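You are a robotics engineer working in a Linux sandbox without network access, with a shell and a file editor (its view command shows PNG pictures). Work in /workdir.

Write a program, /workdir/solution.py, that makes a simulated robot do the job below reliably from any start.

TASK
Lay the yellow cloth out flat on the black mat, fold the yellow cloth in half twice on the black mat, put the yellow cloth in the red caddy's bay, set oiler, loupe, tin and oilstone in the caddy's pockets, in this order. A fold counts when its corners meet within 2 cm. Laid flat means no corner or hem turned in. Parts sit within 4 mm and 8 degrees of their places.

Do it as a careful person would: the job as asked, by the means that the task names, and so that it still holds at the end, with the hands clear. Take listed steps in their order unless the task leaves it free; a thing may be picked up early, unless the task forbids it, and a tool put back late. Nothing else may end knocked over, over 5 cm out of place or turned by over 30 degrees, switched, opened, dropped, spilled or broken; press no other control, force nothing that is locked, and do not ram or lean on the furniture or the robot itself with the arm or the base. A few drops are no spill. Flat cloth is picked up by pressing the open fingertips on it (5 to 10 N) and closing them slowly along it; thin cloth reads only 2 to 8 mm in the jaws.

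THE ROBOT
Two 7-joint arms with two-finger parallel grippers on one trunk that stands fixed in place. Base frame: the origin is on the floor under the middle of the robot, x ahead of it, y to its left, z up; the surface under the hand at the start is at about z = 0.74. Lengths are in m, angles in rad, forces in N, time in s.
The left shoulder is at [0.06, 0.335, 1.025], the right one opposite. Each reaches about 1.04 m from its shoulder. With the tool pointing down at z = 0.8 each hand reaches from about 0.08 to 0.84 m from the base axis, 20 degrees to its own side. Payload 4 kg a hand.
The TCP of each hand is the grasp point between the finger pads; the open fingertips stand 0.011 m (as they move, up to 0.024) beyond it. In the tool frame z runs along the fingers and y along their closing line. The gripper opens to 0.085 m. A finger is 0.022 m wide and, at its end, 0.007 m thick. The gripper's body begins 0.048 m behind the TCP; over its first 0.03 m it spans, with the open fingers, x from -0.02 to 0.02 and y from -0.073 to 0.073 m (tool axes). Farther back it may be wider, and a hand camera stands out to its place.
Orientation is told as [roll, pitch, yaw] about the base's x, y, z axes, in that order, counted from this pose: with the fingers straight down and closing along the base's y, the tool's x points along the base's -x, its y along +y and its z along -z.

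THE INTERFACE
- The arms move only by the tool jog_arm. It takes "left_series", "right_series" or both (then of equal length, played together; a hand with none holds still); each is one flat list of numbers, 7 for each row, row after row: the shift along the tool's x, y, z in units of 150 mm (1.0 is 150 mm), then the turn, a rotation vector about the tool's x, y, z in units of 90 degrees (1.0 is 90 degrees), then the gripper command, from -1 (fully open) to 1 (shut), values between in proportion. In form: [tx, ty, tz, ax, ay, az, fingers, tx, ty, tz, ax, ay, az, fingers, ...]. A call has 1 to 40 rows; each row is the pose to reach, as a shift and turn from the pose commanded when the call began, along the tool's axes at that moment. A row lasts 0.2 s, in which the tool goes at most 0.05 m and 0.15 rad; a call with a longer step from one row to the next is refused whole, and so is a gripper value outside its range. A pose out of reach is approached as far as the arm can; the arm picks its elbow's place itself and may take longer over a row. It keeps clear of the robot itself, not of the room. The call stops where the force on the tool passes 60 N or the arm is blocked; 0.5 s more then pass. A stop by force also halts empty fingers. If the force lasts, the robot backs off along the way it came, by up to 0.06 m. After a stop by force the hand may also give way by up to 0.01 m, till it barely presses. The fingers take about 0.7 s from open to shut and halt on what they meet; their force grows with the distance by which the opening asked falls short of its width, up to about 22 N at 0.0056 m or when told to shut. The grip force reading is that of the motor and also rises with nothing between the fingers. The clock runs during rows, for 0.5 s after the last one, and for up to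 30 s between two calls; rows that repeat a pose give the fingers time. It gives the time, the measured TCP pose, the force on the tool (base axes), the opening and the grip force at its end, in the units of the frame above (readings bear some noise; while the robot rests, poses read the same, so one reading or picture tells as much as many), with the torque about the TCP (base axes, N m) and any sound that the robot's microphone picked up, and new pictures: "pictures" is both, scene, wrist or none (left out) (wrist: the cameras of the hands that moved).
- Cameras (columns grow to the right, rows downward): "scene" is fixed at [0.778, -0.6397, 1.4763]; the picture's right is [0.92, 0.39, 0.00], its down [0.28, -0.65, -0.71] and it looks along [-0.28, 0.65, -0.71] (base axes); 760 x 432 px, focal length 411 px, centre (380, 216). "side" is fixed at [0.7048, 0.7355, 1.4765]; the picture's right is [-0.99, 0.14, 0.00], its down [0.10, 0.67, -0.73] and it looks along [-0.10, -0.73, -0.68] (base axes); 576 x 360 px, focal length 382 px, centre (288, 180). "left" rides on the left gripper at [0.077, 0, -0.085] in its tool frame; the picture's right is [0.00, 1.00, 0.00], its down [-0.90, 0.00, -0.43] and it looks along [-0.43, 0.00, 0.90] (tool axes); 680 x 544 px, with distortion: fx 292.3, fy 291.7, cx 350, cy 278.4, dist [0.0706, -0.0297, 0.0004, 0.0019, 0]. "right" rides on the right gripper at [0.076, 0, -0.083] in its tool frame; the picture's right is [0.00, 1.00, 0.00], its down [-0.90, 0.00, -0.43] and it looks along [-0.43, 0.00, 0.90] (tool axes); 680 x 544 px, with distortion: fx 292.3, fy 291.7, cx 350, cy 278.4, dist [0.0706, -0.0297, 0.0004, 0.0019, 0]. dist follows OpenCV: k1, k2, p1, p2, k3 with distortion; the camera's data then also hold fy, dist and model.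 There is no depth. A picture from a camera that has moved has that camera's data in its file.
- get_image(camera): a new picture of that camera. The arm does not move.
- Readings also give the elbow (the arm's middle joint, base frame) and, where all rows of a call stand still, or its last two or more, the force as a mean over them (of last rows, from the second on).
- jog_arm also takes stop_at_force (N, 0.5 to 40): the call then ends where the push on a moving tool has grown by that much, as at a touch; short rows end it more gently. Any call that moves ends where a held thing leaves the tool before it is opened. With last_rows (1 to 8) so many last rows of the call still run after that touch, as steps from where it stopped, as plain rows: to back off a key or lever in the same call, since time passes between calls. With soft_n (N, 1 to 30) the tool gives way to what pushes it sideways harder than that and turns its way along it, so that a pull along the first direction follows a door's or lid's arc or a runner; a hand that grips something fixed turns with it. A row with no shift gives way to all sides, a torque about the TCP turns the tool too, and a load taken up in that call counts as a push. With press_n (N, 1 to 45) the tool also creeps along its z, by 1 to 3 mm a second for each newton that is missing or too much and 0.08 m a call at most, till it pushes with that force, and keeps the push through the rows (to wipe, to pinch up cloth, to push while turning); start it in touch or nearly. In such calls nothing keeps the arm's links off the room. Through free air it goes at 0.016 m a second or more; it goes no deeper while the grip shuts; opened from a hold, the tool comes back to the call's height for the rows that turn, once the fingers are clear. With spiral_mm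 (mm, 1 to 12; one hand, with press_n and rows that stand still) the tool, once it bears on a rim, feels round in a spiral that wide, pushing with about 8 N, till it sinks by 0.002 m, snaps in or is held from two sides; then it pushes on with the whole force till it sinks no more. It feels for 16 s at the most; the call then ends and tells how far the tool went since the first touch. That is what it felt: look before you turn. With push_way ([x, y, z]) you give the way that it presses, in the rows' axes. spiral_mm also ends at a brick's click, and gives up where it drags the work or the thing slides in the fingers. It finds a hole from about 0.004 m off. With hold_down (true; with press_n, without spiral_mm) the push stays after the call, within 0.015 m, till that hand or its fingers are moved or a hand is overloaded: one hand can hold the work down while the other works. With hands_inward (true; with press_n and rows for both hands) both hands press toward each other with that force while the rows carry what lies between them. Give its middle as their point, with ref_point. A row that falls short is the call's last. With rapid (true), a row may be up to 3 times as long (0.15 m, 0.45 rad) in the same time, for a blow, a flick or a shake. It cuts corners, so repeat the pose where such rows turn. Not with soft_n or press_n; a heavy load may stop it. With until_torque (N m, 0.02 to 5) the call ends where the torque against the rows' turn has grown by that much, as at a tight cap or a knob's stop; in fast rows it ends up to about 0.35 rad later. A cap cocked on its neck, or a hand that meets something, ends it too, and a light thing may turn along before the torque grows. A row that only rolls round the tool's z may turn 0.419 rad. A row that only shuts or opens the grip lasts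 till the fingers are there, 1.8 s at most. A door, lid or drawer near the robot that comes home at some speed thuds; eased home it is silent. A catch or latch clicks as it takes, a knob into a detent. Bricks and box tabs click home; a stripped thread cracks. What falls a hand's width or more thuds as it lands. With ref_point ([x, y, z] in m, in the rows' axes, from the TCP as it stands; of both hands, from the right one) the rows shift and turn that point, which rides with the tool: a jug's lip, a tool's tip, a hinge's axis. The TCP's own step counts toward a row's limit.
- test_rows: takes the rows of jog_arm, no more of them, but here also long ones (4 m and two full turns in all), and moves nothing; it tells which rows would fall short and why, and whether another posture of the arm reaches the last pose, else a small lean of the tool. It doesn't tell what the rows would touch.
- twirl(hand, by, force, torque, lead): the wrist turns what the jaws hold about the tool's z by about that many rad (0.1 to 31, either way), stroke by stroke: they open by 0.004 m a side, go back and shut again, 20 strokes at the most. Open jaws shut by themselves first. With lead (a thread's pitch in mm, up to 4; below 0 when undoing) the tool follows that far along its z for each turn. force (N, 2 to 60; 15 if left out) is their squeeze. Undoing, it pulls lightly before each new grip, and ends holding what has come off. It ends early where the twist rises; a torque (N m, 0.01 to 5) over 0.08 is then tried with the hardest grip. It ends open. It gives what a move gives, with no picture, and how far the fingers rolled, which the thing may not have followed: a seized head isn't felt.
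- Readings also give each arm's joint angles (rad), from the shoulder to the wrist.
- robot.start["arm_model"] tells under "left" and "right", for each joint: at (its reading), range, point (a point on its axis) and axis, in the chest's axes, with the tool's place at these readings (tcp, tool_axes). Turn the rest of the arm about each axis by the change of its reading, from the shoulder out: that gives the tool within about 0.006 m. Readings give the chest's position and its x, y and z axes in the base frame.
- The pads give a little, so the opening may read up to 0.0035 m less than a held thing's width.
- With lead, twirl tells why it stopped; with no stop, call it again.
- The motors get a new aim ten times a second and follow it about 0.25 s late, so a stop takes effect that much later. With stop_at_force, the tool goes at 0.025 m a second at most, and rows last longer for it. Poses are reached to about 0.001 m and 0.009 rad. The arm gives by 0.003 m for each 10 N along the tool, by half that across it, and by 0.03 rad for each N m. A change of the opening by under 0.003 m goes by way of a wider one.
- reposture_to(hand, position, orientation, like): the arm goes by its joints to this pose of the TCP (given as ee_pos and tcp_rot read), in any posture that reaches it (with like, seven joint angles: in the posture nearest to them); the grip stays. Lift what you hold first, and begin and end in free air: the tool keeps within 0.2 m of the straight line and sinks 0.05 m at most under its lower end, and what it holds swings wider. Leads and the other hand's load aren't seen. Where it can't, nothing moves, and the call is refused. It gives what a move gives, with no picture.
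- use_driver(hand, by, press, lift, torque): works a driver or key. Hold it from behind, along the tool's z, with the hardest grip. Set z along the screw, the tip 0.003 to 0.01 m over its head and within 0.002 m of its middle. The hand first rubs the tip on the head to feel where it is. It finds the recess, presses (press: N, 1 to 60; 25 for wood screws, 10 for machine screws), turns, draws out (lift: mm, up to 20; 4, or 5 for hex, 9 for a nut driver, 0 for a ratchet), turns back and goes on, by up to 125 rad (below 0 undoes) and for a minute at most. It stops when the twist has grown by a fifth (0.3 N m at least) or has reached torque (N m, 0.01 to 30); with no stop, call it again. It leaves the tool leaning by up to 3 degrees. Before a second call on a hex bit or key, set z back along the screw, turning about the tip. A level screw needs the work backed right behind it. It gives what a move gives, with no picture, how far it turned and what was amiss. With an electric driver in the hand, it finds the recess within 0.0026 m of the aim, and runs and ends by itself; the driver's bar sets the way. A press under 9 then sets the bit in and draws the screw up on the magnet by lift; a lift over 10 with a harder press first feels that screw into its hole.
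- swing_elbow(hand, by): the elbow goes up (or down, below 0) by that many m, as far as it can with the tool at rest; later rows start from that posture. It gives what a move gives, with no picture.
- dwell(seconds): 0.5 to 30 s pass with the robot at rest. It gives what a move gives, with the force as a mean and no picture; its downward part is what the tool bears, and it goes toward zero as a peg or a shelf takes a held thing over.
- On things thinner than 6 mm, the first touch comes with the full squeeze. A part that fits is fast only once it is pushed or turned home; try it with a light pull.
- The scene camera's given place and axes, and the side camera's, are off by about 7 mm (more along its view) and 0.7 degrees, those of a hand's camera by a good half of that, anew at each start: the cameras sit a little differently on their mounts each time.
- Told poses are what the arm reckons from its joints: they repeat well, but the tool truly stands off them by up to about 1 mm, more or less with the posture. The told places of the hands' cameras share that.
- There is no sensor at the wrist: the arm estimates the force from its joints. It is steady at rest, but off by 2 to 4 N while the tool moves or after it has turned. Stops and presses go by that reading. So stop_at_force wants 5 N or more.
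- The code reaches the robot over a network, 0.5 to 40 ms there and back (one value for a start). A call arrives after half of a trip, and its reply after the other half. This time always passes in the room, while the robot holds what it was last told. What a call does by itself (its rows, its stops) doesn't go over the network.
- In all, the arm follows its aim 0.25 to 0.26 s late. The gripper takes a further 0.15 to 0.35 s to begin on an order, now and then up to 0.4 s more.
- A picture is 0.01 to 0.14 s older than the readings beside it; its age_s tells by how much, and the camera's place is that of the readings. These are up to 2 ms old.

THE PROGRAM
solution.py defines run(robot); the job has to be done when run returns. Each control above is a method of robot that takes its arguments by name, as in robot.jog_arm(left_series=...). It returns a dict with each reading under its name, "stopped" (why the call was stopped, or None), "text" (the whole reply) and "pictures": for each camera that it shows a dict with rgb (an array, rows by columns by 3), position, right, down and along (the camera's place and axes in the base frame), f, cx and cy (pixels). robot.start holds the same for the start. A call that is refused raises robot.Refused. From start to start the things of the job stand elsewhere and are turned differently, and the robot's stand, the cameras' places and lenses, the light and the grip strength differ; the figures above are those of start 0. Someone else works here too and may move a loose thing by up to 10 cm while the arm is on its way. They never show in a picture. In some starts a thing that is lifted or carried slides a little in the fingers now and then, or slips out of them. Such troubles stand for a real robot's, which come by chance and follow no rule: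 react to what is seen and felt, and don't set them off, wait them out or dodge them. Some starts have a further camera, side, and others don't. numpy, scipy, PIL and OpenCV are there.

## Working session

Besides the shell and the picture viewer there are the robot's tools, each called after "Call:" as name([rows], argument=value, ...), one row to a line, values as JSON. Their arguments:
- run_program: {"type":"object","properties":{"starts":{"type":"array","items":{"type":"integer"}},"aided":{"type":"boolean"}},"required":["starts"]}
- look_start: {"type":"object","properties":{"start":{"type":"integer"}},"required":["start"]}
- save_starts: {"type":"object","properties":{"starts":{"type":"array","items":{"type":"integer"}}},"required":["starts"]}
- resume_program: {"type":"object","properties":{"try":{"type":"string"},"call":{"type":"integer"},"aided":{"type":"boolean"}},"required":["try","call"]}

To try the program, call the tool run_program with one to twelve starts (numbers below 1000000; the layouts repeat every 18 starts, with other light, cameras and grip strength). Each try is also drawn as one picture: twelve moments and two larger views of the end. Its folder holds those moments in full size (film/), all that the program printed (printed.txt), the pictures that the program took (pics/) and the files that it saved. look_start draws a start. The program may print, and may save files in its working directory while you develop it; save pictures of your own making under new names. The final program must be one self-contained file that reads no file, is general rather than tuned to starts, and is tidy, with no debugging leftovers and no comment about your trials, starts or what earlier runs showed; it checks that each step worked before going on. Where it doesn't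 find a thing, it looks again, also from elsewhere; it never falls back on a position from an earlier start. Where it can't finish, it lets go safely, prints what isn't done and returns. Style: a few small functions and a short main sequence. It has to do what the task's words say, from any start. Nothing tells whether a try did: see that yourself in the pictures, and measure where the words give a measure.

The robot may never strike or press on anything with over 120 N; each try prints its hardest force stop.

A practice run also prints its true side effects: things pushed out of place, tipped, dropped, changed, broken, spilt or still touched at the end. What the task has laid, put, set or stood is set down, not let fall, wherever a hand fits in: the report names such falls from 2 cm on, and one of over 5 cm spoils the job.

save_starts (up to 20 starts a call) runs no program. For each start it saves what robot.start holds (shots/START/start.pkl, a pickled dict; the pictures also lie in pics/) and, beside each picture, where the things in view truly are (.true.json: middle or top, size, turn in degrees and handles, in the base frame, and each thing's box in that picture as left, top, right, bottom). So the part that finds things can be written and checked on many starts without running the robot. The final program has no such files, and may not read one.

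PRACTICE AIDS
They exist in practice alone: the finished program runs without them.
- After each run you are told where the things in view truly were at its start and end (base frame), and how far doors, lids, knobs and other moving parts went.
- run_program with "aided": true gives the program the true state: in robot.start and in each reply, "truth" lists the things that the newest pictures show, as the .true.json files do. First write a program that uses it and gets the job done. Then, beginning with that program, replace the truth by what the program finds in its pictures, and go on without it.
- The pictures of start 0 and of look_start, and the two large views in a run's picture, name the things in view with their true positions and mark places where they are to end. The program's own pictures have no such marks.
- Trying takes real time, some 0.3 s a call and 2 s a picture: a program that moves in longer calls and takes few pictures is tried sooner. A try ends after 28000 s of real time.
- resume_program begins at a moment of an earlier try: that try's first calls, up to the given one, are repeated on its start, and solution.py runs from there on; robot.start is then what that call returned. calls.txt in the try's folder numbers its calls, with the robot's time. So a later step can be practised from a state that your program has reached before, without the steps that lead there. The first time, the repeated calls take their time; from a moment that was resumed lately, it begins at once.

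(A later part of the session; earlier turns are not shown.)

View /tmp/v.png

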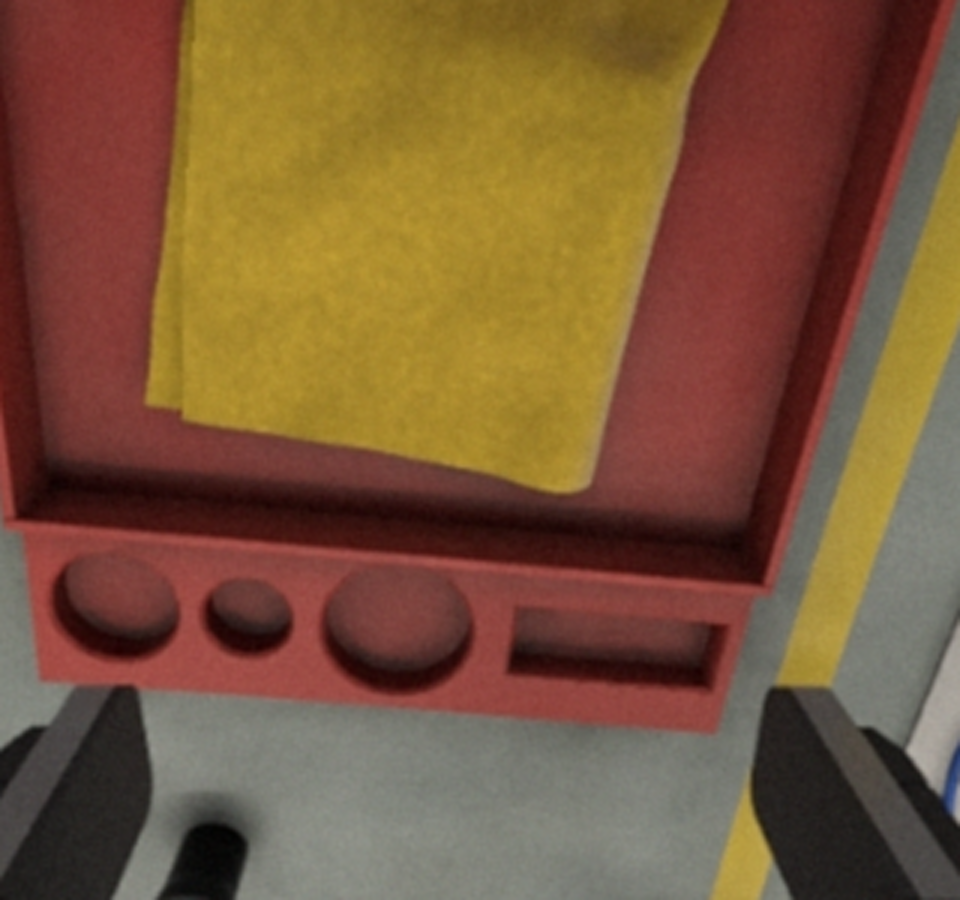

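Call:
run_program(starts=[110,111,112,113,114,115,116,117,118,119,120,121])

```text
start 110: the program ran to its end; ended at 3657 s after 1411 calls; force stops 0; side effects: none; picture: runs/123_start110/film.png
truly, at the start (base frame, m): yellow cloth middle [0.334, -0.142, 0.759], its own corners [[0.244, -0.186, 0.741], [0.286, -0.104, 0.741], [0.374, -0.102, 0.798], [0.284, -0.217, 0.747]], 23% lying open; black mat top [0.67, 0.145, 0.743], turned -90.0 degrees; red caddy's bay top [0.732, -0.21, 0.744], turned -90.0 degrees; black loupe middle [0.393, -0.063, 0.76], turned 61.0 degrees; small oiler middle [0.48, -0.301, 0.799], turned 100.0 degrees; marking blue tin middle [0.507, -0.151, 0.756], turned 82.0 degrees; orange oilstone middle [0.417, -0.225, 0.752], turned -25.0 degrees; red caddy middle [0.7, -0.21, 0.755], turned -90.0 degrees; blue lead middle [0.562, -0.475, 0.746]; blue plug middle [0.682, -0.433, 0.751], turned -90.0 degrees
truly, at the end (base frame, m): yellow cloth middle [0.731, 0.104, 0.747], its own corners [[0.8, 0.236, 0.755], [0.8, -0.001, 0.747], [0.586, -0.03, 0.745], [0.609, 0.234, 0.744]], 80% lying open; black mat top [0.67, 0.145, 0.743], turned -90.0 degrees; red caddy's bay top [0.732, -0.21, 0.744], turned -90.0 degrees; black loupe middle [0.393, -0.063, 0.76], turned 61.0 degrees; small oiler middle [0.48, -0.301, 0.799], turned 100.0 degrees; marking blue tin middle [0.507, -0.151, 0.756], turned 82.0 degrees; orange oilstone middle [0.417, -0.225, 0.752], turned -25.0 degrees; blue lead middle [0.562, -0.475, 0.746]; blue plug middle [0.682, -0.433, 0.751], turned -90.0 degrees; blue plug middle [0.682, -0.517, 0.751], turned -90.0 degrees; red caddy middle [0.7, -0.21, 0.755], turned -90.0 degrees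; yellow lead middle [0.562, -0.625, 0.746]; yellow plug middle [0.682, -0.583, 0.751], turned -90.0 degrees
truly, parts that move: door lever turns from 0 (shut) to 40 (open) degrees: -0 at the start, -0 to -0 on the way, -0 at the end
  240 s: the cloth lies flat
  356 s: the corners that show meet within 27 mm
  356 s: the cloth is not neatly folded
  802 s: the cloth lies flat
  924 s: the corners that show meet within 17 mm
  956 s: the corners that show meet within 25 mm
  956 s: the cloth is not neatly folded
 1192 s: the cloth lies flat
 1233 s: the cloth could not be taken up for the first fold
 1266 s: the cloth lies flat
 1374 s: the upper corners lie 23 mm beside the lower ones
 1851 s: the cloth lies flat
 1913 s: the corners of the first fold do not meet
 2214 s: the cloth lies flat
 2328 s: the corners that show meet within 27 mm
 2328 s: the cloth is not neatly folded
 2670 s: the cloth lies flat
 2785 s: the corners that show meet within 21 mm
 2785 s: the cloth is not neatly folded
 3078 s: the cloth lies flat
 3176 s: the corners that show meet within 30 mm
 3176 s: the cloth is not neatly folded
 3654 s: the cloth could not be laid flat
 3654 s: stopped, the cloth could not be folded and stowed; not put away: cloth, oiler, loupe, tin, oilstone

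start 111: the program ran to its end; ended at 1471 s after 602 calls; force stops 0; side effects: none; picture: runs/123_start111/film.png
truly, at the start (base frame, m): yellow cloth middle [0.337, -0.179, 0.756], its own corners [[0.263, -0.23, 0.741], [0.301, -0.14, 0.741], [0.37, -0.068, 0.761], [0.303, -0.265, 0.741]], 25% lying open; black mat top [0.72, 0.095, 0.743], turned -90.0 degrees; red caddy's bay top [0.782, -0.26, 0.744], turned -90.0 degrees; black loupe middle [0.528, -0.195, 0.76], turned -29.0 degrees; small oiler middle [0.474, -0.399, 0.799], turned 82.0 degrees; marking blue tin middle [0.449, -0.262, 0.756], turned -29.0 degrees; orange oilstone middle [0.459, -0.115, 0.752], turned -27.0 degrees; red caddy middle [0.75, -0.26, 0.755], turned -90.0 degrees; blue lead middle [0.612, -0.525, 0.746]; blue plug middle [0.732, -0.483, 0.751], turned -90.0 degrees; blue plug middle [0.732, -0.567, 0.751], turned -90.0 degrees
truly, at the end (base frame, m): yellow cloth middle [0.777, -0.263, 0.749], its own corners [[0.713, -0.207, 0.757], [0.712, -0.199, 0.754], [0.703, -0.198, 0.748], [0.702, -0.195, 0.745]], 25% lying open; black mat top [0.72, 0.095, 0.743], turned -90.0 degrees; red caddy's bay top [0.782, -0.26, 0.744], turned -90.0 degrees; black loupe middle [0.65, -0.212, 0.764], turned 44.0 degrees; small oiler middle [0.651, -0.166, 0.803], turned 92.0 degrees; marking blue tin middle [0.65, -0.262, 0.76], turned -5.0 degrees; orange oilstone middle [0.65, -0.337, 0.756], turned 90.0 degrees; blue lead middle [0.612, -0.525, 0.746]; red caddy middle [0.75, -0.26, 0.755], turned -90.0 degrees; blue plug middle [0.732, -0.483, 0.751], turned -90.0 degrees; blue plug middle [0.732, -0.567, 0.751], turned -90.0 degrees
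truly, parts that move: door lever turns from 0 (shut) to 40 (open) degrees: -0 at the start, -0 to -0 on the way, -0 at the end
  689 s: the cloth lies flat
  781 s: the upper corners lie 22 mm beside the lower ones
 1237 s: the cloth lies flat
 1320 s: the corners that show meet within 14 mm
 1349 s: the corners that show meet within 4 mm
 1352 s: the cloth lies in the bay
 1378 s: the oiler sits in its pocket
 1404 s: the loupe sits in its pocket
 1438 s: the tin sits in its pocket
 1469 s: the oilstone sits in its pocket

start 112: the program ran to its end; ended at 1007 s after 413 calls; force stops 0; side effects: none; picture: runs/123_start112/film.png
truly, at the start (base frame, m): yellow cloth middle [0.44, -0.102, 0.763], its own corners [[0.375, -0.172, 0.746], [0.403, -0.075, 0.741], [0.476, -0.055, 0.747], [0.424, -0.202, 0.749]], 20% lying open; black mat top [0.72, 0.195, 0.743], turned -90.0 degrees; red caddy's bay top [0.782, -0.16, 0.744], turned -90.0 degrees; black loupe middle [0.497, -0.034, 0.76], turned -74.0 degrees; small oiler middle [0.387, -0.301, 0.799], turned -36.0 degrees; marking blue tin middle [0.549, -0.114, 0.756], turned 63.0 degrees; orange oilstone middle [0.384, -0.004, 0.752], turned -59.0 degrees; red caddy middle [0.75, -0.16, 0.755], turned -90.0 degrees
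truly, at the end (base frame, m): yellow cloth middle [0.773, -0.159, 0.749], its own corners [[0.714, -0.096, 0.757], [0.712, -0.094, 0.756], [0.705, -0.086, 0.757], [0.712, -0.094, 0.753]], 25% lying open; black mat top [0.72, 0.195, 0.743], turned -90.0 degrees; red caddy's bay top [0.782, -0.16, 0.744], turned -90.0 degrees; black loupe middle [0.649, -0.111, 0.764], turned -19.0 degrees; small oiler middle [0.65, -0.067, 0.803], turned -43.0 degrees; marking blue tin middle [0.649, -0.162, 0.76], turned 57.0 degrees; orange oilstone middle [0.65, -0.237, 0.756], turned -91.0 degrees; blue lead middle [0.612, -0.425, 0.746]; yellow lead middle [0.612, -0.575, 0.746]; blue plug middle [0.732, -0.383, 0.751], turned -90.0 degrees; blue plug middle [0.732, -0.467, 0.751], turned -90.0 degrees; yellow plug middle [0.732, -0.533, 0.751], turned -90.0 degrees
truly, parts that move: door lever turns from 0 (shut) to 40 (open) degrees: -0 at the start, -0 to -0 on the way, -0 at the end
  293 s: the cloth lies flat
  418 s: the corners that show meet within 21 mm
  418 s: the cloth is not neatly folded
  760 s: the cloth lies flat
  844 s: the corners that show meet within 12 mm
  874 s: the corners that show meet within 12 mm
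  876 s: the cloth lies in the bay
  904 s: the oiler sits in its pocket
  931 s: the loupe sits in its pocket
  956 s: the tin sits in its pocket
 1004 s: the oilstone sits in its pocket

start 113: the program ran to its end; ended at 3620 s after 1394 calls; force stops 0; side effects: none; picture: runs/123_start113/film.png
truly, at the start (base frame, m): yellow cloth middle [0.45, -0.132, 0.758], its own corners [[0.361, -0.167, 0.741], [0.409, -0.091, 0.741], [0.519, -0.04, 0.743], [0.396, -0.17, 0.742]], 24% lying open; black mat top [0.72, 0.195, 0.743], turned -90.0 degrees; red caddy's bay top [0.782, -0.16, 0.744], turned -90.0 degrees; black loupe middle [0.476, -0.024, 0.76], turned 109.0 degrees; small oiler middle [0.556, -0.087, 0.799], turned 7.0 degrees; marking blue tin middle [0.431, -0.286, 0.756], turned 38.0 degrees; orange oilstone middle [0.698, -0.329, 0.752], turned -23.0 degrees; red caddy middle [0.75, -0.16, 0.755], turned -90.0 degrees; blue lead middle [0.612, -0.425, 0.746]
truly, at the end (base frame, m): yellow cloth middle [0.639, 0.155, 0.751], its own corners [[0.786, 0.258, 0.744], [0.543, 0.278, 0.744], [0.615, 0.024, 0.744], [0.664, 0.054, 0.744]], 59% lying open; black mat top [0.72, 0.195, 0.743], turned -90.0 degrees; red caddy's bay top [0.782, -0.16, 0.744], turned -90.0 degrees; black loupe middle [0.476, -0.024, 0.76], turned 109.0 degrees; small oiler middle [0.556, -0.087, 0.799], turned 7.0 degrees; marking blue tin middle [0.431, -0.286, 0.756], turned 38.0 degrees; orange oilstone middle [0.698, -0.329, 0.752], turned -23.0 degrees; blue lead middle [0.612, -0.425, 0.746]; yellow lead middle [0.612, -0.575, 0.746]; blue plug middle [0.732, -0.383, 0.751], turned -90.0 degrees; blue plug middle [0.732, -0.467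, 0.751], turned -90.0 degrees; yellow plug middle [0.732, -0.533, 0.751], turned -90.0 degrees
truly, parts that move: door lever turns from 0 (shut) to 40 (open) degrees: -0 at the start, -0 to -0 on the way, -0 at the end
  823 s: the cloth lies flat
  912 s: the upper corners lie 18 mm beside the lower ones
 1191 s: the cloth lies flat
 1254 s: the corners of the first fold do not meet
 1612 s: the cloth lies flat
 1673 s: the corners of the first fold do not meet
 2087 s: the cloth lies flat
 2148 s: the corners of the first fold do not meet
 2580 s: the cloth lies flat
 2643 s: the corners of the first fold do not meet
 3000 s: the cloth lies flat
 3057 s: the corners of the first fold do not meet
 3333 s: the cloth lies flat
 3391 s: the corners of the first fold do not meet
 3617 s: the cloth could not be laid flat
 3617 s: stopped, the cloth could not be folded and stowed; not put away: cloth, oiler, loupe, tin, oilstone

start 114: the program ran to its end; ended at 3632 s after 1413 calls; force stops 0; side effects: none; picture: runs/123_start114/film.png
truly, at the start (base frame, m): yellow cloth middle [0.417, -0.085, 0.758], its own corners [[0.355, -0.151, 0.741], [0.395, -0.045, 0.741], [0.444, -0.044, 0.78], [0.365, -0.158, 0.743]], 23% lying open; black mat top [0.72, 0.245, 0.743], turned -90.0 degrees; red caddy's bay top [0.782, -0.11, 0.744], turned -90.0 degrees; black loupe middle [0.451, 0.103, 0.76], turned -88.0 degrees; small oiler middle [0.48, -0.075, 0.799], turned 11.0 degrees; marking blue tin middle [0.571, -0.212, 0.756], turned -98.0 degrees; orange oilstone middle [0.567, -0.019, 0.752], turned -36.0 degrees; blue lead middle [0.612, -0.375, 0.746]; red caddy middle [0.75, -0.11, 0.755], turned -90.0 degrees; blue plug middle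 [0.732, -0.333, 0.751], turned -90.0 degrees; blue plug middle [0.732, -0.417, 0.751], turned -90.0 degrees; yellow lead middle [0.612, -0.525, 0.746]; yellow plug middle [0.732, -0.483, 0.751], turned -90.0 degrees
truly, at the end (base frame, m): yellow cloth middle [0.706, 0.222, 0.755], its own corners [[0.651, 0.16, 0.774], [0.603, 0.257, 0.758], [0.847, 0.336, 0.759], [0.749, 0.247, 0.746]], 34% lying open; black mat top [0.72, 0.245, 0.743], turned -90.0 degrees; red caddy's bay top [0.782, -0.11, 0.744], turned -90.0 degrees; black loupe middle [0.451, 0.103, 0.76], turned -88.0 degrees; small oiler middle [0.48, -0.075, 0.799], turned 11.0 degrees; marking blue tin middle [0.571, -0.212, 0.756], turned -98.0 degrees; orange oilstone middle [0.499, -0.014, 0.752], turned -34.0 degrees; blue lead middle [0.612, -0.375, 0.746]; yellow lead middle [0.612, -0.525, 0.746]; blue plug middle [0.732, -0.333, 0.751], turned -90.0 degrees; blue plug middle [0.732, -0.417, 0.751], turned -90.0 degrees; yellow plug middle [0.732, -0.483, 0.751], turned -90.0 degrees; yellow plug middle [0.732, -0.567, 0.751], turned -90.0 degrees
truly, parts that move: door lever turns from 0 (shut) to 40 (open) degrees: -0 at the start, -0 to -0 on the way, -0 at the end
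  391 s: the cloth lies flat
  464 s: the upper corners lie 20 mm beside the lower ones
 2308 s: the cloth lies flat
 2371 s: the corners of the first fold do not meet
 3290 s: the cloth lies flat
 3384 s: the corners that show meet within 4 mm
 3416 s: the corners that show meet within 10 mm
 3416 s: the cloth is not neatly folded
 3628 s: the cloth could not be laid flat
 3628 s: stopped, the cloth could not be folded and stowed; not put away: cloth, oiler, loupe, tin, oilstone

start 115: the program ran to its end; ended at 2411 s after 974 calls; force stops 0; side effects: none; picture: runs/123_start115/film.png
truly, at the start (base frame, m): yellow cloth middle [0.344, -0.173, 0.757], its own corners [[0.271, -0.233, 0.741], [0.3, -0.135, 0.741], [0.358, -0.042, 0.741], [0.314, -0.217, 0.742]], 26% lying open; black mat top [0.67, 0.145, 0.743], turned -90.0 degrees; red caddy's bay top [0.732, -0.21, 0.744], turned -90.0 degrees; black loupe middle [0.477, -0.125, 0.76], turned -107.0 degrees; small oiler middle [0.412, -0.244, 0.799], turned 134.0 degrees; marking blue tin middle [0.389, 0.031, 0.756], turned 131.0 degrees; orange oilstone middle [0.525, -0.311, 0.752], turned 108.0 degrees; red caddy middle [0.7, -0.21, 0.755], turned -90.0 degrees; blue lead middle [0.562, -0.475, 0.746]; blue plug middle [0.682, -0.433, 0.751], turned -90.0 degrees; blue plug middle [0.682, -0.517, 0.751], turned -90.0 degrees
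truly, at the end (base frame, m): yellow cloth middle [0.732, -0.212, 0.749], its own corners [[0.667, -0.154, 0.763], [0.672, -0.144, 0.762], [0.665, -0.143, 0.759], [0.663, -0.141, 0.75]], 26% lying open; black mat top [0.67, 0.145, 0.743], turned -90.0 degrees; red caddy's bay top [0.732, -0.21, 0.744], turned -90.0 degrees; black loupe middle [0.6, -0.16, 0.764], turned -45.0 degrees; small oiler middle [0.601, -0.117, 0.803], turned 120.0 degrees; marking blue tin middle [0.6, -0.213, 0.76], turned 114.0 degrees; orange oilstone middle [0.6, -0.288, 0.756], turned -90.0 degrees; blue lead middle [0.562, -0.475, 0.746]; blue plug middle [0.682, -0.433, 0.751], turned -90.0 degrees; blue plug middle [0.682, -0.517, 0.751], turned -90.0 degrees; red caddy middle [0.7, -0.21, 0.755], turned -90.0 degrees; yellow lead middle [0.562, -0.625, 0.746]; yellow plug middle [0.682, -0.583, 0.751], turned -90.0 degrees
truly, parts that move: door lever turns from 0 (shut) to 40 (open) degrees: -0 at the start, -0 to -0 on the way, -0 at the end
  308 s: the cloth lies flat
  425 s: the corners that show meet within 24 mm
  425 s: the cloth is not neatly folded
  724 s: the cloth lies flat
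  835 s: the corners that show meet within 16 mm
  864 s: the corners that show meet within 12 mm
  864 s: the cloth is not neatly folded
 1026 s: the cloth lies flat
 1087 s: the corners of the first fold do not meet
 1286 s: the cloth lies flat
 1402 s: the corners that show meet within 15 mm
 1437 s: the corners that show meet within 10 mm
 1437 s: the cloth is not neatly folded
 1570 s: the cloth lies flat
 1671 s: the corners that show meet within 10 mm
 1708 s: the corners that show meet within 11 mm
 1708 s: the cloth is not neatly folded
 2159 s: the cloth lies flat
 2256 s: the corners that show meet within 12 mm
 2286 s: the corners that show meet within 3 mm
 2288 s: the cloth lies in the bay
 2315 s: the oiler sits in its pocket
 2341 s: the loupe sits in its pocket
 2372 s: the tin sits in its pocket
 2408 s: the oilstone sits in its pocket

start 116: the program ran to its end; ended at 465 s after 203 calls; force stops 0; side effects: none; picture: runs/123_start116/film.png
truly, at the start (base frame, m): yellow cloth middle [0.43, -0.202, 0.757], its own corners [[0.357, -0.255, 0.74], [0.36, -0.185, 0.741], [0.487, -0.177, 0.741], [0.448, -0.279, 0.756]], 28% lying open; black mat top [0.67, 0.045, 0.743], turned -90.0 degrees; red caddy's bay top [0.732, -0.31, 0.744], turned -90.0 degrees; black loupe middle [0.504, -0.301, 0.76], turned -127.0 degrees; small oiler middle [0.506, -0.379, 0.799], turned 106.0 degrees; marking blue tin middle [0.339, -0.17, 0.757], turned -19.0 degrees; orange oilstone middle [0.347, -0.284, 0.753], turned 60.0 degrees; red caddy middle [0.7, -0.31, 0.755], turned -90.0 degrees; blue lead middle [0.562, -0.575, 0.746]
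truly, at the end (base frame, m): yellow cloth middle [0.732, -0.303, 0.749], its own corners [[0.677, -0.228, 0.753], [0.679, -0.221, 0.752], [0.67, -0.233, 0.754], [0.667, -0.235, 0.749]], 26% lying open; black mat top [0.67, 0.045, 0.743], turned -90.0 degrees; red caddy's bay top [0.732, -0.31, 0.744], turned -90.0 degrees; black loupe middle [0.6, -0.261, 0.764], turned -35.0 degrees; small oiler middle [0.599, -0.216, 0.803], turned 112.0 degrees; marking blue tin middle [0.6, -0.311, 0.76], turned 22.0 degrees; orange oilstone middle [0.6, -0.387, 0.756], turned 89.0 degrees; red caddy middle [0.7, -0.31, 0.755], turned -90.0 degrees; blue lead middle [0.562, -0.575, 0.746]; blue plug middle [0.682, -0.533, 0.751], turned -90.0 degrees; blue plug middle [0.682, -0.617, 0.751], turned -90.0 degrees
truly, parts that move: door lever turns from 0 (shut) to 40 (open) degrees: -0 at the start, -0 to -0 on the way, -0 at the end
  218 s: the cloth lies flat
  315 s: the corners that show meet within 12 mm
  346 s: the corners that show meet within 17 mm
  348 s: the cloth lies in the bay
  375 s: the oiler sits in its pocket
  403 s: the loupe sits in its pocket
  430 s: the tin sits in its pocket
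  462 s: the oilstone sits in its pocket

start 117: the program ran to its end; ended at 2463 s after 999 calls; force stops 0; side effects: none; picture: runs/123_start117/film.png
truly, at the start (base frame, m): yellow cloth middle [0.379, -0.13, 0.755], its own corners [[0.304, -0.185, 0.741], [0.339, -0.092, 0.741], [0.421, -0.088, 0.771], [0.358, -0.227, 0.743]], 24% lying open; black mat top [0.72, 0.095, 0.743], turned -90.0 degrees; red caddy's bay top [0.782, -0.26, 0.744], turned -90.0 degrees; black loupe middle [0.479, 0.055, 0.76], turned -4.0 degrees; small oiler middle [0.398, -0.283, 0.799], turned 116.0 degrees; marking blue tin middle [0.54, -0.157, 0.756], turned 31.0 degrees; orange oilstone middle [0.525, -0.259, 0.752], turned 44.0 degrees; red caddy middle [0.75, -0.26, 0.755], turned -90.0 degrees; blue lead middle [0.612, -0.525, 0.746]; blue plug middle [0.732, -0.483, 0.751], turned -90.0 degrees
truly, at the end (base frame, m): yellow cloth middle [0.78, -0.254, 0.749], its own corners [[0.711, -0.183, 0.749], [0.724, -0.185, 0.755], [0.718, -0.189, 0.754], [0.711, -0.18, 0.745]], 26% lying open; black mat top [0.72, 0.095, 0.743], turned -90.0 degrees; red caddy's bay top [0.782, -0.26, 0.744], turned -90.0 degrees; black loupe middle [0.649, -0.211, 0.764], turned 43.0 degrees; small oiler middle [0.651, -0.167, 0.803], turned 107.0 degrees; marking blue tin middle [0.651, -0.261, 0.76], turned 47.0 degrees; orange oilstone middle [0.65, -0.337, 0.756], turned 90.0 degrees; blue lead middle [0.612, -0.525, 0.746]; red caddy middle [0.75, -0.26, 0.755], turned -90.0 degrees; blue plug middle [0.732, -0.483, 0.751], turned -90.0 degrees; blue plug middle [0.732, -0.567, 0.751], turned -90.0 degrees
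truly, parts that move: door lever turns from 0 (shut) to 40 (open) degrees: -0 at the start, -0 to -0 on the way, -0 at the end
 1882 s: the cloth lies flat
 1980 s: the corners that show meet within 22 mm
 1980 s: the cloth is not neatly folded
 2207 s: the cloth lies flat
 2299 s: the corners that show meet within 10 mm
 2344 s: the corners that show meet within 8 mm
 2346 s: the cloth lies in the bay
 2374 s: the oiler sits in its pocket
 2407 s: the loupe sits in its pocket
 2432 s: the tin sits in its pocket
 2460 s: the oilstone sits in its pocket

start 118: the program ran to its end; ended at 602 s after 269 calls; force stops 0; side effects: none; picture: runs/123_start118/film.png
truly, at the start (base frame, m): yellow cloth middle [0.409, -0.223, 0.755], its own corners [[0.346, -0.279, 0.741], [0.377, -0.17, 0.741], [0.416, -0.092, 0.757], [0.388, -0.239, 0.763]], 25% lying open; black mat top [0.72, 0.045, 0.743], turned -90.0 degrees; red caddy's bay top [0.782, -0.31, 0.744], turned -90.0 degrees; black loupe middle [0.56, -0.208, 0.76], turned -164.0 degrees; small oiler middle [0.518, -0.422, 0.799], turned -11.0 degrees; marking blue tin middle [0.447, -0.138, 0.756], turned 132.0 degrees; orange oilstone middle [0.529, -0.295, 0.752], turned 117.0 degrees; red caddy middle [0.75, -0.31, 0.755], turned -90.0 degrees; blue lead middle [0.612, -0.575, 0.746]; blue plug middle [0.732, -0.533, 0.751], turned -90.0 degrees; blue plug middle [0.732, -0.617, 0.751], turned -90.0 degrees
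truly, at the end (base frame, m): yellow cloth middle [0.781, -0.312, 0.749], its own corners [[0.71, -0.239, 0.751], [0.722, -0.246, 0.757], [0.719, -0.25, 0.756], [0.71, -0.24, 0.748]], 25% lying open; black mat top [0.72, 0.045, 0.743], turned -90.0 degrees; red caddy's bay top [0.782, -0.31, 0.744], turned -90.0 degrees; black loupe middle [0.65, -0.262, 0.764], turned -89.0 degrees; small oiler middle [0.651, -0.218, 0.803], turned 1.0 degrees; marking blue tin middle [0.65, -0.313, 0.76], turned 140.0 degrees; orange oilstone middle [0.65, -0.389, 0.756], turned 90.0 degrees; blue lead middle [0.612, -0.575, 0.746]; red caddy middle [0.75, -0.31, 0.755], turned -90.0 degrees; blue plug middle [0.732, -0.533, 0.751], turned -90.0 degrees
truly, parts that move: door lever turns from 0 (shut) to 40 (open) degrees: -0 at the start, -0 to -0 on the way, -0 at the end
  358 s: the cloth lies flat
  452 s: the corners that show meet within 7 mm
  485 s: the corners that show meet within 11 mm
  487 s: the cloth lies in the bay
  515 s: the oiler sits in its pocket
  541 s: the loupe sits in its pocket
  570 s: the tin sits in its pocket
  599 s: the oilstone sits in its pocket

start 119: the program ran to its end; ended at 3611 s after 1416 calls; force stops 0; side effects: none; picture: runs/123_start119/film.png
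truly, at the start (base frame, m): yellow cloth middle [0.393, -0.125, 0.758], its own corners [[0.315, -0.175, 0.741], [0.37, -0.07, 0.741], [0.437, -0.071, 0.75], [0.369, -0.164, 0.742]], 23% lying open; black mat top [0.72, 0.195, 0.743], turned -90.0 degrees; red caddy's bay top [0.782, -0.16, 0.744], turned -90.0 degrees; black loupe middle [0.536, -0.071, 0.76], turned -142.0 degrees; small oiler middle [0.52, -0.268, 0.799], turned 79.0 degrees; marking blue tin middle [0.63, -0.327, 0.756], turned -1.0 degrees; orange oilstone middle [0.556, -0.188, 0.752], turned 179.0 degrees; blue lead middle [0.612, -0.425, 0.746]; red caddy middle [0.75, -0.16, 0.755], turned -90.0 degrees; blue plug middle [0.732, -0.383, 0.751], turned -90.0 degrees; blue plug middle [0.732, -0.467, 0.751], turned -90.0 degrees; yellow lead middle [0.612, -0.575, 0.746]; yellow plug middle [0.732, -0.533, 0.751], turned -90.0 degrees
truly, at the end (base frame, m): yellow cloth middle [0.685, 0.173, 0.746], its own corners [[0.834, 0.298, 0.755], [0.814, 0.056, 0.748], [0.535, 0.04, 0.751], [0.559, 0.292, 0.755]], 93% lying open; black mat top [0.72, 0.195, 0.743], turned -90.0 degrees; red caddy's bay top [0.782, -0.16, 0.744], turned -90.0 degrees; black loupe middle [0.536, -0.071, 0.76], turned -142.0 degrees; small oiler middle [0.52, -0.268, 0.799], turned 79.0 degrees; marking blue tin middle [0.63, -0.327, 0.756], turned -1.0 degrees; orange oilstone middle [0.556, -0.188, 0.752], turned 179.0 degrees; blue lead middle [0.612, -0.425, 0.746]; yellow lead middle [0.612, -0.575, 0.746]; blue plug middle [0.732, -0.383, 0.751], turned -90.0 degrees; blue plug middle [0.732, -0.467, 0.751], turned -90.0 degrees; yellow plug middle [0.732, -0.533, 0.751], turned -90.0 degrees
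truly, parts that move: door lever turns from 0 (shut) to 40 (open) degrees: -0 at the start, -0 to -0 on the way, -0 at the end
  244 s: the cloth lies flat
  307 s: the corners of the first fold do not meet
  607 s: the cloth lies flat
  676 s: the corners of the first fold do not meet
 3608 s: the cloth could not be laid flat
 3608 s: stopped, the cloth could not be folded and stowed; not put away: cloth, oiler, loupe, tin, oilstone

start 120: the program ran to its end; ended at 3612 s after 1473 calls; force stops 0; side effects: wiper on the floor; picture: runs/123_start120/film.png
truly, at the start (base frame, m): yellow cloth middle [0.379, -0.676, 0.765], its own corners [[0.319, -0.703, 0.741], [0.355, -0.625, 0.741], [0.404, -0.618, 0.784], [0.318, -0.728, 0.743]], 22% lying open; black mat top [0.67, -0.355, 0.743], turned -90.0 degrees; red caddy's bay top [0.732, -0.71, 0.744], turned -90.0 degrees; black loupe middle [0.391, -0.594, 0.76], turned -40.0 degrees; small oiler middle [0.386, -0.829, 0.799], turned 84.0 degrees; marking blue tin middle [0.505, -0.611, 0.756], turned 117.0 degrees; orange oilstone middle [0.421, -0.702, 0.752], turned -179.0 degrees
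truly, at the end (base frame, m): yellow cloth middle [0.409, 0.035, 0.017], its own corners [[0.436, 0.05, 0.001], [0.429, -0.149, 0.002], [0.426, 0.084, 0.001], [0.461, 0.155, 0.001]], 33% lying open; black mat top [0.67, -0.355, 0.743], turned -90.0 degrees; red caddy's bay top [0.732, -0.71, 0.744], turned -90.0 degrees; black loupe middle [0.39, -0.594, 0.76], turned -40.0 degrees; small oiler middle [0.386, -0.829, 0.799], turned 84.0 degrees; marking blue tin middle [0.505, -0.611, 0.756], turned 117.0 degrees; orange oilstone middle [0.421, -0.702, 0.752], turned -179.0 degrees
truly, parts that move: door lever turns from 0 (shut) to 40 (open) degrees: -0 at the start, -0 to -0 on the way, -0 at the end
 1001 s: the cloth lies flat
 1056 s: the corners of the first fold do not meet
 1328 s: the cloth lies flat
 1382 s: the corners of the first fold do not meet
 1661 s: the cloth lies flat
 1712 s: the corners of the first fold do not meet
 1928 s: the cloth lies flat
 2027 s: the corners that show meet within 21 mm
 2027 s: the cloth is not neatly folded
 2383 s: the cloth lies flat
 2479 s: the upper corners lie 24 mm beside the lower ones
 3606 s: the cloth could not be laid flat
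 3606 s: stopped, the cloth could not be folded and stowed; not put away: cloth, oiler, loupe, tin, oilstone

start 121: the program ran to its end; ended at 1642 s after 647 calls; force stops 0; side effects: none; picture: runs/123_start121/film.png
truly, at the start (base frame, m): yellow cloth middle [0.315, -0.14, 0.76], its own corners [[0.217, -0.176, 0.741], [0.268, -0.093, 0.741], [0.365, -0.067, 0.741], [0.307, -0.218, 0.762]], 23% lying open; black mat top [0.67, 0.145, 0.743], turned -90.0 degrees; red caddy's bay top [0.732, -0.21, 0.744], turned -90.0 degrees; black loupe middle [0.513, -0.33, 0.76], turned -19.0 degrees; small oiler middle [0.484, -0.193, 0.799], turned 30.0 degrees; marking blue tin middle [0.355, -0.02, 0.756], turned -70.0 degrees; orange oilstone middle [0.417, -0.31, 0.752], turned -154.0 degrees; red caddy middle [0.7, -0.21, 0.755], turned -90.0 degrees; blue lead middle [0.562, -0.475, 0.746]; blue plug middle [0.682, -0.433, 0.751], turned -90.0 degrees
truly, at the end (base frame, m): yellow cloth middle [0.727, -0.211, 0.749], its own corners [[0.656, -0.155, 0.752], [0.66, -0.147, 0.754], [0.655, -0.144, 0.755], [0.657, -0.146, 0.751]], 25% lying open; black mat top [0.67, 0.145, 0.743], turned -90.0 degrees; red caddy's bay top [0.732, -0.21, 0.744], turned -90.0 degrees; black loupe middle [0.6, -0.161, 0.764], turned 70.0 degrees; small oiler middle [0.6, -0.116, 0.803], turned 11.0 degrees; marking blue tin middle [0.6, -0.212, 0.76], turned -81.0 degrees; orange oilstone middle [0.6, -0.287, 0.756], turned -90.0 degrees; blue lead middle [0.562, -0.475, 0.746]; blue plug middle [0.682, -0.433, 0.751], turned -90.0 degrees; blue plug middle [0.682, -0.517, 0.751], turned -90.0 degrees; red caddy middle [0.7, -0.21, 0.755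], turned -90.0 degrees; yellow lead middle [0.562, -0.625, 0.746]; yellow plug middle [0.682, -0.583, 0.751], turned -90.0 degrees
truly, parts that move: door lever turns from 0 (shut) to 40 (open) degrees: -0 at the start, -0 to -0 on the way, -0 at the end
  521 s: the cloth lies flat
  625 s: the upper corners lie 25 mm beside the lower ones
  839 s: the cloth lies flat
  933 s: the corners that show meet within 6 mm
  969 s: the corners that show meet within 13 mm
  969 s: the cloth is not neatly folded
 1118 s: the cloth lies flat
 1182 s: the corners of the first fold do not meet
 1383 s: the cloth lies flat
 1489 s: the corners that show meet within 13 mm
 1526 s: the corners that show meet within 4 mm
 1528 s: the cloth lies in the bay
 1553 s: the oiler sits in its pocket
 1581 s: the loupe sits in its pocket
 1612 s: the tin sits in its pocket
 1639 s: the oilstone sits in its pocket
```

```bash
cd /workdir; nproc; cp -r dev dev_bak12; cp solution.py dev/sol_batch123.py; ls runs/123_start113; head -30 runs/123_start113/calls.txt | cut -c1-200; ls runs/123_start113/pics/*.png | wc -l; cat runs/123_start113/pics/052*.json | head -c 700; cat dev/mont.py; diff dev_bak11/d_cloth.py dev/d_cloth.py | head -220
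```

```text
2
calls.txt
film
film.png
pics
printed.txt
solution.py
1 2.8 s jog_arm
2 6.8 s jog_arm
3 9.7 s jog_arm
4 9.7 s get_image
5 12.5 s jog_arm
6 12.5 s get_image
7 14.5 s jog_arm
8 14.5 s get_image
9 17.3 s jog_arm
10 17.3 s get_image
11 24.1 s jog_arm
12 24.1 s get_image
13 27.5 s jog_arm
14 27.6 s get_image
15 30.1 s jog_arm
16 30.1 s get_image
17 34.3 s jog_arm
18 34.3 s get_image
19 36.0 s get_image
20 40.0 s jog_arm
21 40.0 s get_image
22 42.6 s jog_arm
23 42.7 s get_image
24 44.4 s jog_arm
25 44.5 s get_image
26 48.3 s jog_arm
27 49.6 s jog_arm
28 52.1 s jog_arm
29 56.9 s jog_arm
30 58.7 s jog_arm
176
import sys,cv2,numpy as np,glob
# mont.py out cols width files...
out,cols,w=sys.argv[1],int(sys.argv[2]),int(sys.argv[3])
ims=[]
for f in sys.argv[4:]:
    im=cv2.imread(f)
    if im is None: continue
    s=w/im.shape[1]
    im=cv2.resize(im,(w,int(im.shape[0]*s)),interpolation=cv2.INTER_AREA if s<1 else cv2.INTER_CUBIC)
    lab=f.replace('runs/','').replace('/pics','').replace('.png','').replace('.jpg','').replace('start','s')
    cv2.putText(im,lab,(4,14),0,0.45,(0,255,0),1)
    ims.append(im)
H=max(i.shape[0] for i in ims)
ims=[np.pad(i,((0,H-i.shape[0]),(0,0),(0,0))) for i in ims]
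while len(ims)%cols: ims.append(ims[0]*0)
cv2.imwrite(out,np.vstack([np.hstack(ims[i:i+cols]) for i in range(0,len(ims),cols)]))
337c337
< def give_up(bench, hands):
---
> def give_up(bench, reason):
340,341c340,341
<     keep = holding(bench.rig, hands)[:1]
<     let_go(bench, [hand for hand in hands if hand not in keep])
---
>     keep = holding(bench.rig, HANDS)[:1]
>     let_go(bench, [hand for hand in HANDS if hand not in keep])
344a345
>     raise Failure(reason)
442,443c443,446
< def square_on(mat, outline):
<     return abs(wrap(box_of(outline)[0][2] - mat[2], np.pi / 2)) < 0.3
---
> def nearly_open(mat, outline):
>     """Whether the cloth lies square to the mat, and open enough to be pulled smooth."""
>     askew = abs(wrap(box_of(outline)[0][2] - mat[2], np.pi / 2))
>     return askew < 0.3 and openness(outline) > (0.62 if sides_of(outline).min() > 0.195 else 0.72)
449c452
<     while openness(outline) > 0.72 and square_on(mat, outline) and (len(flaws) < 2 or flaws[-1] < flaws[-2] - 0.008):
---
>     while nearly_open(mat, outline) and (len(flaws) < 2 or flaws[-1] < flaws[-2] - 0.008):
451c454
<             if openness(outline) > 0.72 and square_on(mat, outline) and not (way > 0 and lies_flat(mat, outline)):
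---
>             if nearly_open(mat, outline) and not (way > 0 and lies_flat(mat, outline)):
471c474,475
<         if lies_flat(mat, outline) and square_on(mat, outline):
---
>         if lies_flat(mat, outline) and nearly_open(mat, outline):
>             bench.rig.report("the cloth lies flat")
491c495
<     far_hand, corners, roll = nearest_hand(bench.mat), box_corners(outline), -side_of(bench.mat) * np.pi
---
>     far_hand, corners, roll = nearest_hand(bench.mat), corners_of(outline), -side_of(bench.mat) * np.pi
531c535
<         return False
---
>         raise Failure("the cloth could not be taken up for the first fold")
535,536c539
<         give_up(bench, HANDS)
<         return False
---
>         give_up(bench, "the first fold was cut short")
539d541
<     return True
551,552c553,564
< def end_over_stations(bench, outline):
<     """The ways to stand the strip's near end upright, to grip both its corners, and to lay it on the far end."""
---
> def strip_ends(bench, hand):
>     """Check the first fold with this hand's camera; gives the near and the far end of the strip's open side."""
>     bench.rig.go(hand, viewpoint(hand, bench.cloth, 0.4, 1.5 * side_of(bench.mat), FULL_GAP))
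>     outline = spot_cloth(bench.rig.picture(hand))
>     dbg_cloth("strip", bench)  #DBG
>     if outline is None or not is_strip(bench, outline):
>         give_up(bench, "the corners of the first fold do not meet")
>     return box_corners(outline)[[3, 2] if hand == "left" else [0, 1]]
> 
> 
> def end_over_stations(bench, near, far):
>     """The ways to stand the strip's near end upright, to grip both its open corners, and to lay them on the far ones."""
567d578
<     near, far = box_corners(outline)[[3, 2] if side > 0 else [0, 1]]
571c582,584
<     width = held[1] - 0.004
---
>     # Once let go, the corners fall on further if the strip is askew, and so looks too long, or if the arm is stretched.
>     fall = 1.6 * np.clip(length - bench.hems[0] - 0.008, -0.001, 0.007) + 0.1 * np.clip(far[0] - 0.8, -0.03, 0.03)
>     length, width, inset = length - fall, held[1] - 0.004 - fall / 3, 0.017 - fall / 3
578c591
<             station(((length - 0.022, width - 0.005, 0.012), 0, 0.0, (0, -0.65)), ((length - 0.027, 0.016, 0.01), 90, 0.0, (-0.4, 0.1)))]
---
>             station(((length - 0.02, width - 0.004, 0.012), 0, 0.0, (0, -0.65)), ((length - 0.025, inset, 0.01), 90, 0.0, (-0.4, 0.1)))]
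593c606
<     """Fold the strip, of which one hand still holds an end, a second time."""
---
>     """Fold the strip, of which one hand still holds an end, a second time; gives the packet."""
595,609c608,623
<     rig.go(free, viewpoint(free, bench.cloth, 0.4, 1.5 * side_of(bench.mat), FULL_GAP))
<     outline = spot_cloth(rig.picture(free))
<     dbg_cloth("strip", bench)  #DBG
<     if outline is not None and is_strip(bench, outline):
<         stand, grips, over = end_over_stations(bench, outline)
<         if take_corners(rig, free, stand, grips) and carry(rig, over, speed=0.08):
<             dbg_note(rig, f"over {[rig.gap(hand) for hand in HANDS]}")  #DBG
<             ends = let_go(bench, (free, other(free)), 0.03)
<             dbg_note(rig, "over released")  #DBG
<             way = direction(bearing(ends[0] - ends[-1]) - side_of(bench.mat) * 1.3)
<             iron(bench, free, ends[0] + 0.028 * way, way, 0.07, 0.0027)
<             bench.cloth = np.mean(ends, axis=0) - 0.05 * direction(bench.mat[2])
<             return True
<     give_up(bench, HANDS)
<     return False
---
>     near, far = strip_ends(bench, free)
>     stand, grips, over = end_over_stations(bench, near, far)
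>     if not (take_corners(rig, free, stand, grips) and carry(rig, over, speed=0.08)):
>         give_up(bench, "the second fold was cut short")
>     dbg_note(rig, f"over {[rig.gap(hand) for hand in HANDS]}")  #DBG
>     ends = let_go(bench, (free, other(free)), 0.03)
>     dbg_note(rig, "over released")  #DBG
>     way = direction(bearing(ends[0] - ends[-1]) - side_of(bench.mat) * 1.3)
>     iron(bench, free, ends[0] + 0.028 * way, way, 0.07, 0.0027)
>     bench.cloth = np.mean(ends, axis=0) - 0.05 * direction(bench.mat[2])
>     packet, covered = Packet(bench, bench.cloth + (near - far) / 4), near + bench.hems[0] * unit(far - near)
>     dbg("UNDER", (packet.axes @ (packet.steps[0] - covered) * 1000).round(), "ex", round((np.linalg.norm(far - near) - bench.hems[0]) * 1000))  #DBG
>     beside = np.linalg.norm(packet.steps[0] - covered)
>     if beside > 0.0175:
>         raise Failure(f"the upper corners lie {1000 * beside:.0f} mm beside the lower ones")
>     return square_up(bench, packet)
614c628
<     depths, runs = np.meshgrid(np.arange(0, 0.055, 0.0005), np.arange(0.012, 0.05, 0.001))
---
>     depths, runs = np.meshgrid(np.arange(0, 0.032, 0.0005), np.arange(0.012, 0.05, 0.001))
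625,628c639,643
< def is_plain(view, middle):
<     """Whether no edge of a layer runs across the middle of the folded cloth."""
<     shade = np.log(view.sample(Plan(middle, 0.033, MAT_Z + 0.004, 0.001).points)[..., 1] + 1)
<     return np.percentile(np.hypot(*np.gradient(ndimage.gaussian_filter(shade, 1) - ndimage.gaussian_filter(shade, 5))), 98) < 0.045
---
> def is_plain(view, corner, axes):
>     """Whether no edge of a layer runs across the inner part of the folded cloth."""
>     ticks = np.arange(0.028, 0.105, 0.001)
>     shade = np.log(view.sample(at_height(corner + np.dstack(np.meshgrid(ticks, ticks)) @ axes, MAT_Z + 0.004))[..., 1] + 1)
>     return np.percentile(np.hypot(*np.gradient(ndimage.gaussian_filter(shade, 1) - ndimage.gaussian_filter(shade, 5))), 99.5) < 0.06
650c665
<             self.top = min(self.steps, key=lambda step: np.linalg.norm(step - self.top))
---
>             self.top = outline[np.linalg.norm(outline - self.top, axis=1).argmin()]
653,654c668,671
<         misfit = np.abs(np.ptp(outline @ axes.T, axis=0) - bench.hems / 2 - 0.005).max()
<         self.neat = self.apart < 0.019 and misfit < 0.012 and is_plain(view, corners.mean(0))
---
>         self.crease, bench.cloth = corners[1:3].mean(0), corners.mean(0)
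>         # Drawn into the bay the cloth lies tighter, and is wider only if its upper half has slid aside.
>         spare, most = np.ptp(outline @ axes.T, axis=0) - bench.hems / 2, (0.017, 0.0105 if on_caddy(bench.caddy, bench.cloth) else 0.018)
>         self.neat = self.apart < 0.0205 and np.all((-0.007 < spare) & (spare < most)) and is_plain(view, corners[0], axes)
656d672
<         bench.cloth = corners.mean(0)
671,674c687,689
< def square_up(bench, crease):
<     """Look at the folded cloth and, pressing a little more each time, nudge its corners together."""
<     packet = Packet(bench, crease)
<     for height in (0.003, 0.0024, 0.0018):
---
> def square_up(bench, packet):
>     """Nudge the corners of the folded cloth together and check them; gives the packet as it then lies."""
>     for height in (0.003, 0.0024):
677c692,695
<             packet = Packet(bench, crease)
---
>             packet = Packet(bench, packet.crease)
>     bench.rig.report(f"the corners that show meet within {1000 * packet.apart:.0f} mm")
>     if not packet.neat:
>         raise Failure("the cloth is not neatly folded")
708c726
<         return packet.corners[1:3].mean(0)
---
>         return packet.crease
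719,721c737,739
< def stow(bench):
<     """Put the folded cloth in the bay; false if it is not, or does not stay, well folded."""
<     crease = bench.cloth - 0.08 * direction(bench.mat[2])
---
> def stow(bench, packet):
>     """Put the folded cloth in the bay, and check that it lies there still well folded."""
>     bench.find_caddy()
723,725c741
<         packet = square_up(bench, crease)
<         if not packet.neat:
<             break
---
>         packet = square_up(bench, Packet(bench, tow(bench, packet, bite)))
728,730c744,745
<             return True
<         crease = tow(bench, packet, bite)
<     return False
---
>             return
>     raise Failure("the cloth did not get into the bay")
745,746c760
<     trouble = None
<     for _ in range(20):
---
>     for attempt in range(20):
748c762
<             if trouble:
---
>             if attempt:
750,752c764,766
<             trouble = None
<             if halve(bench, spread(bench)) and fold_over(bench) and stow(bench):
<                 return
---
>             halve(bench, spread(bench))
>             stow(bench, fold_over(bench))
>             return
754,756c768,771
<             dbg("Failure (caught)", error, __import__("traceback").format_exc())  #DBG
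<             trouble = error
<     raise Failure(trouble or "the cloth could not be folded and stowed")
---
>             bench.rig.report(error)
>         if bench.rig.state["time"] > PATIENCE:
>             break
>     raise Failure("the cloth could not be folded and stowed")cat: 'runs/123_start113/pics/052*.json': No such file or directory
```

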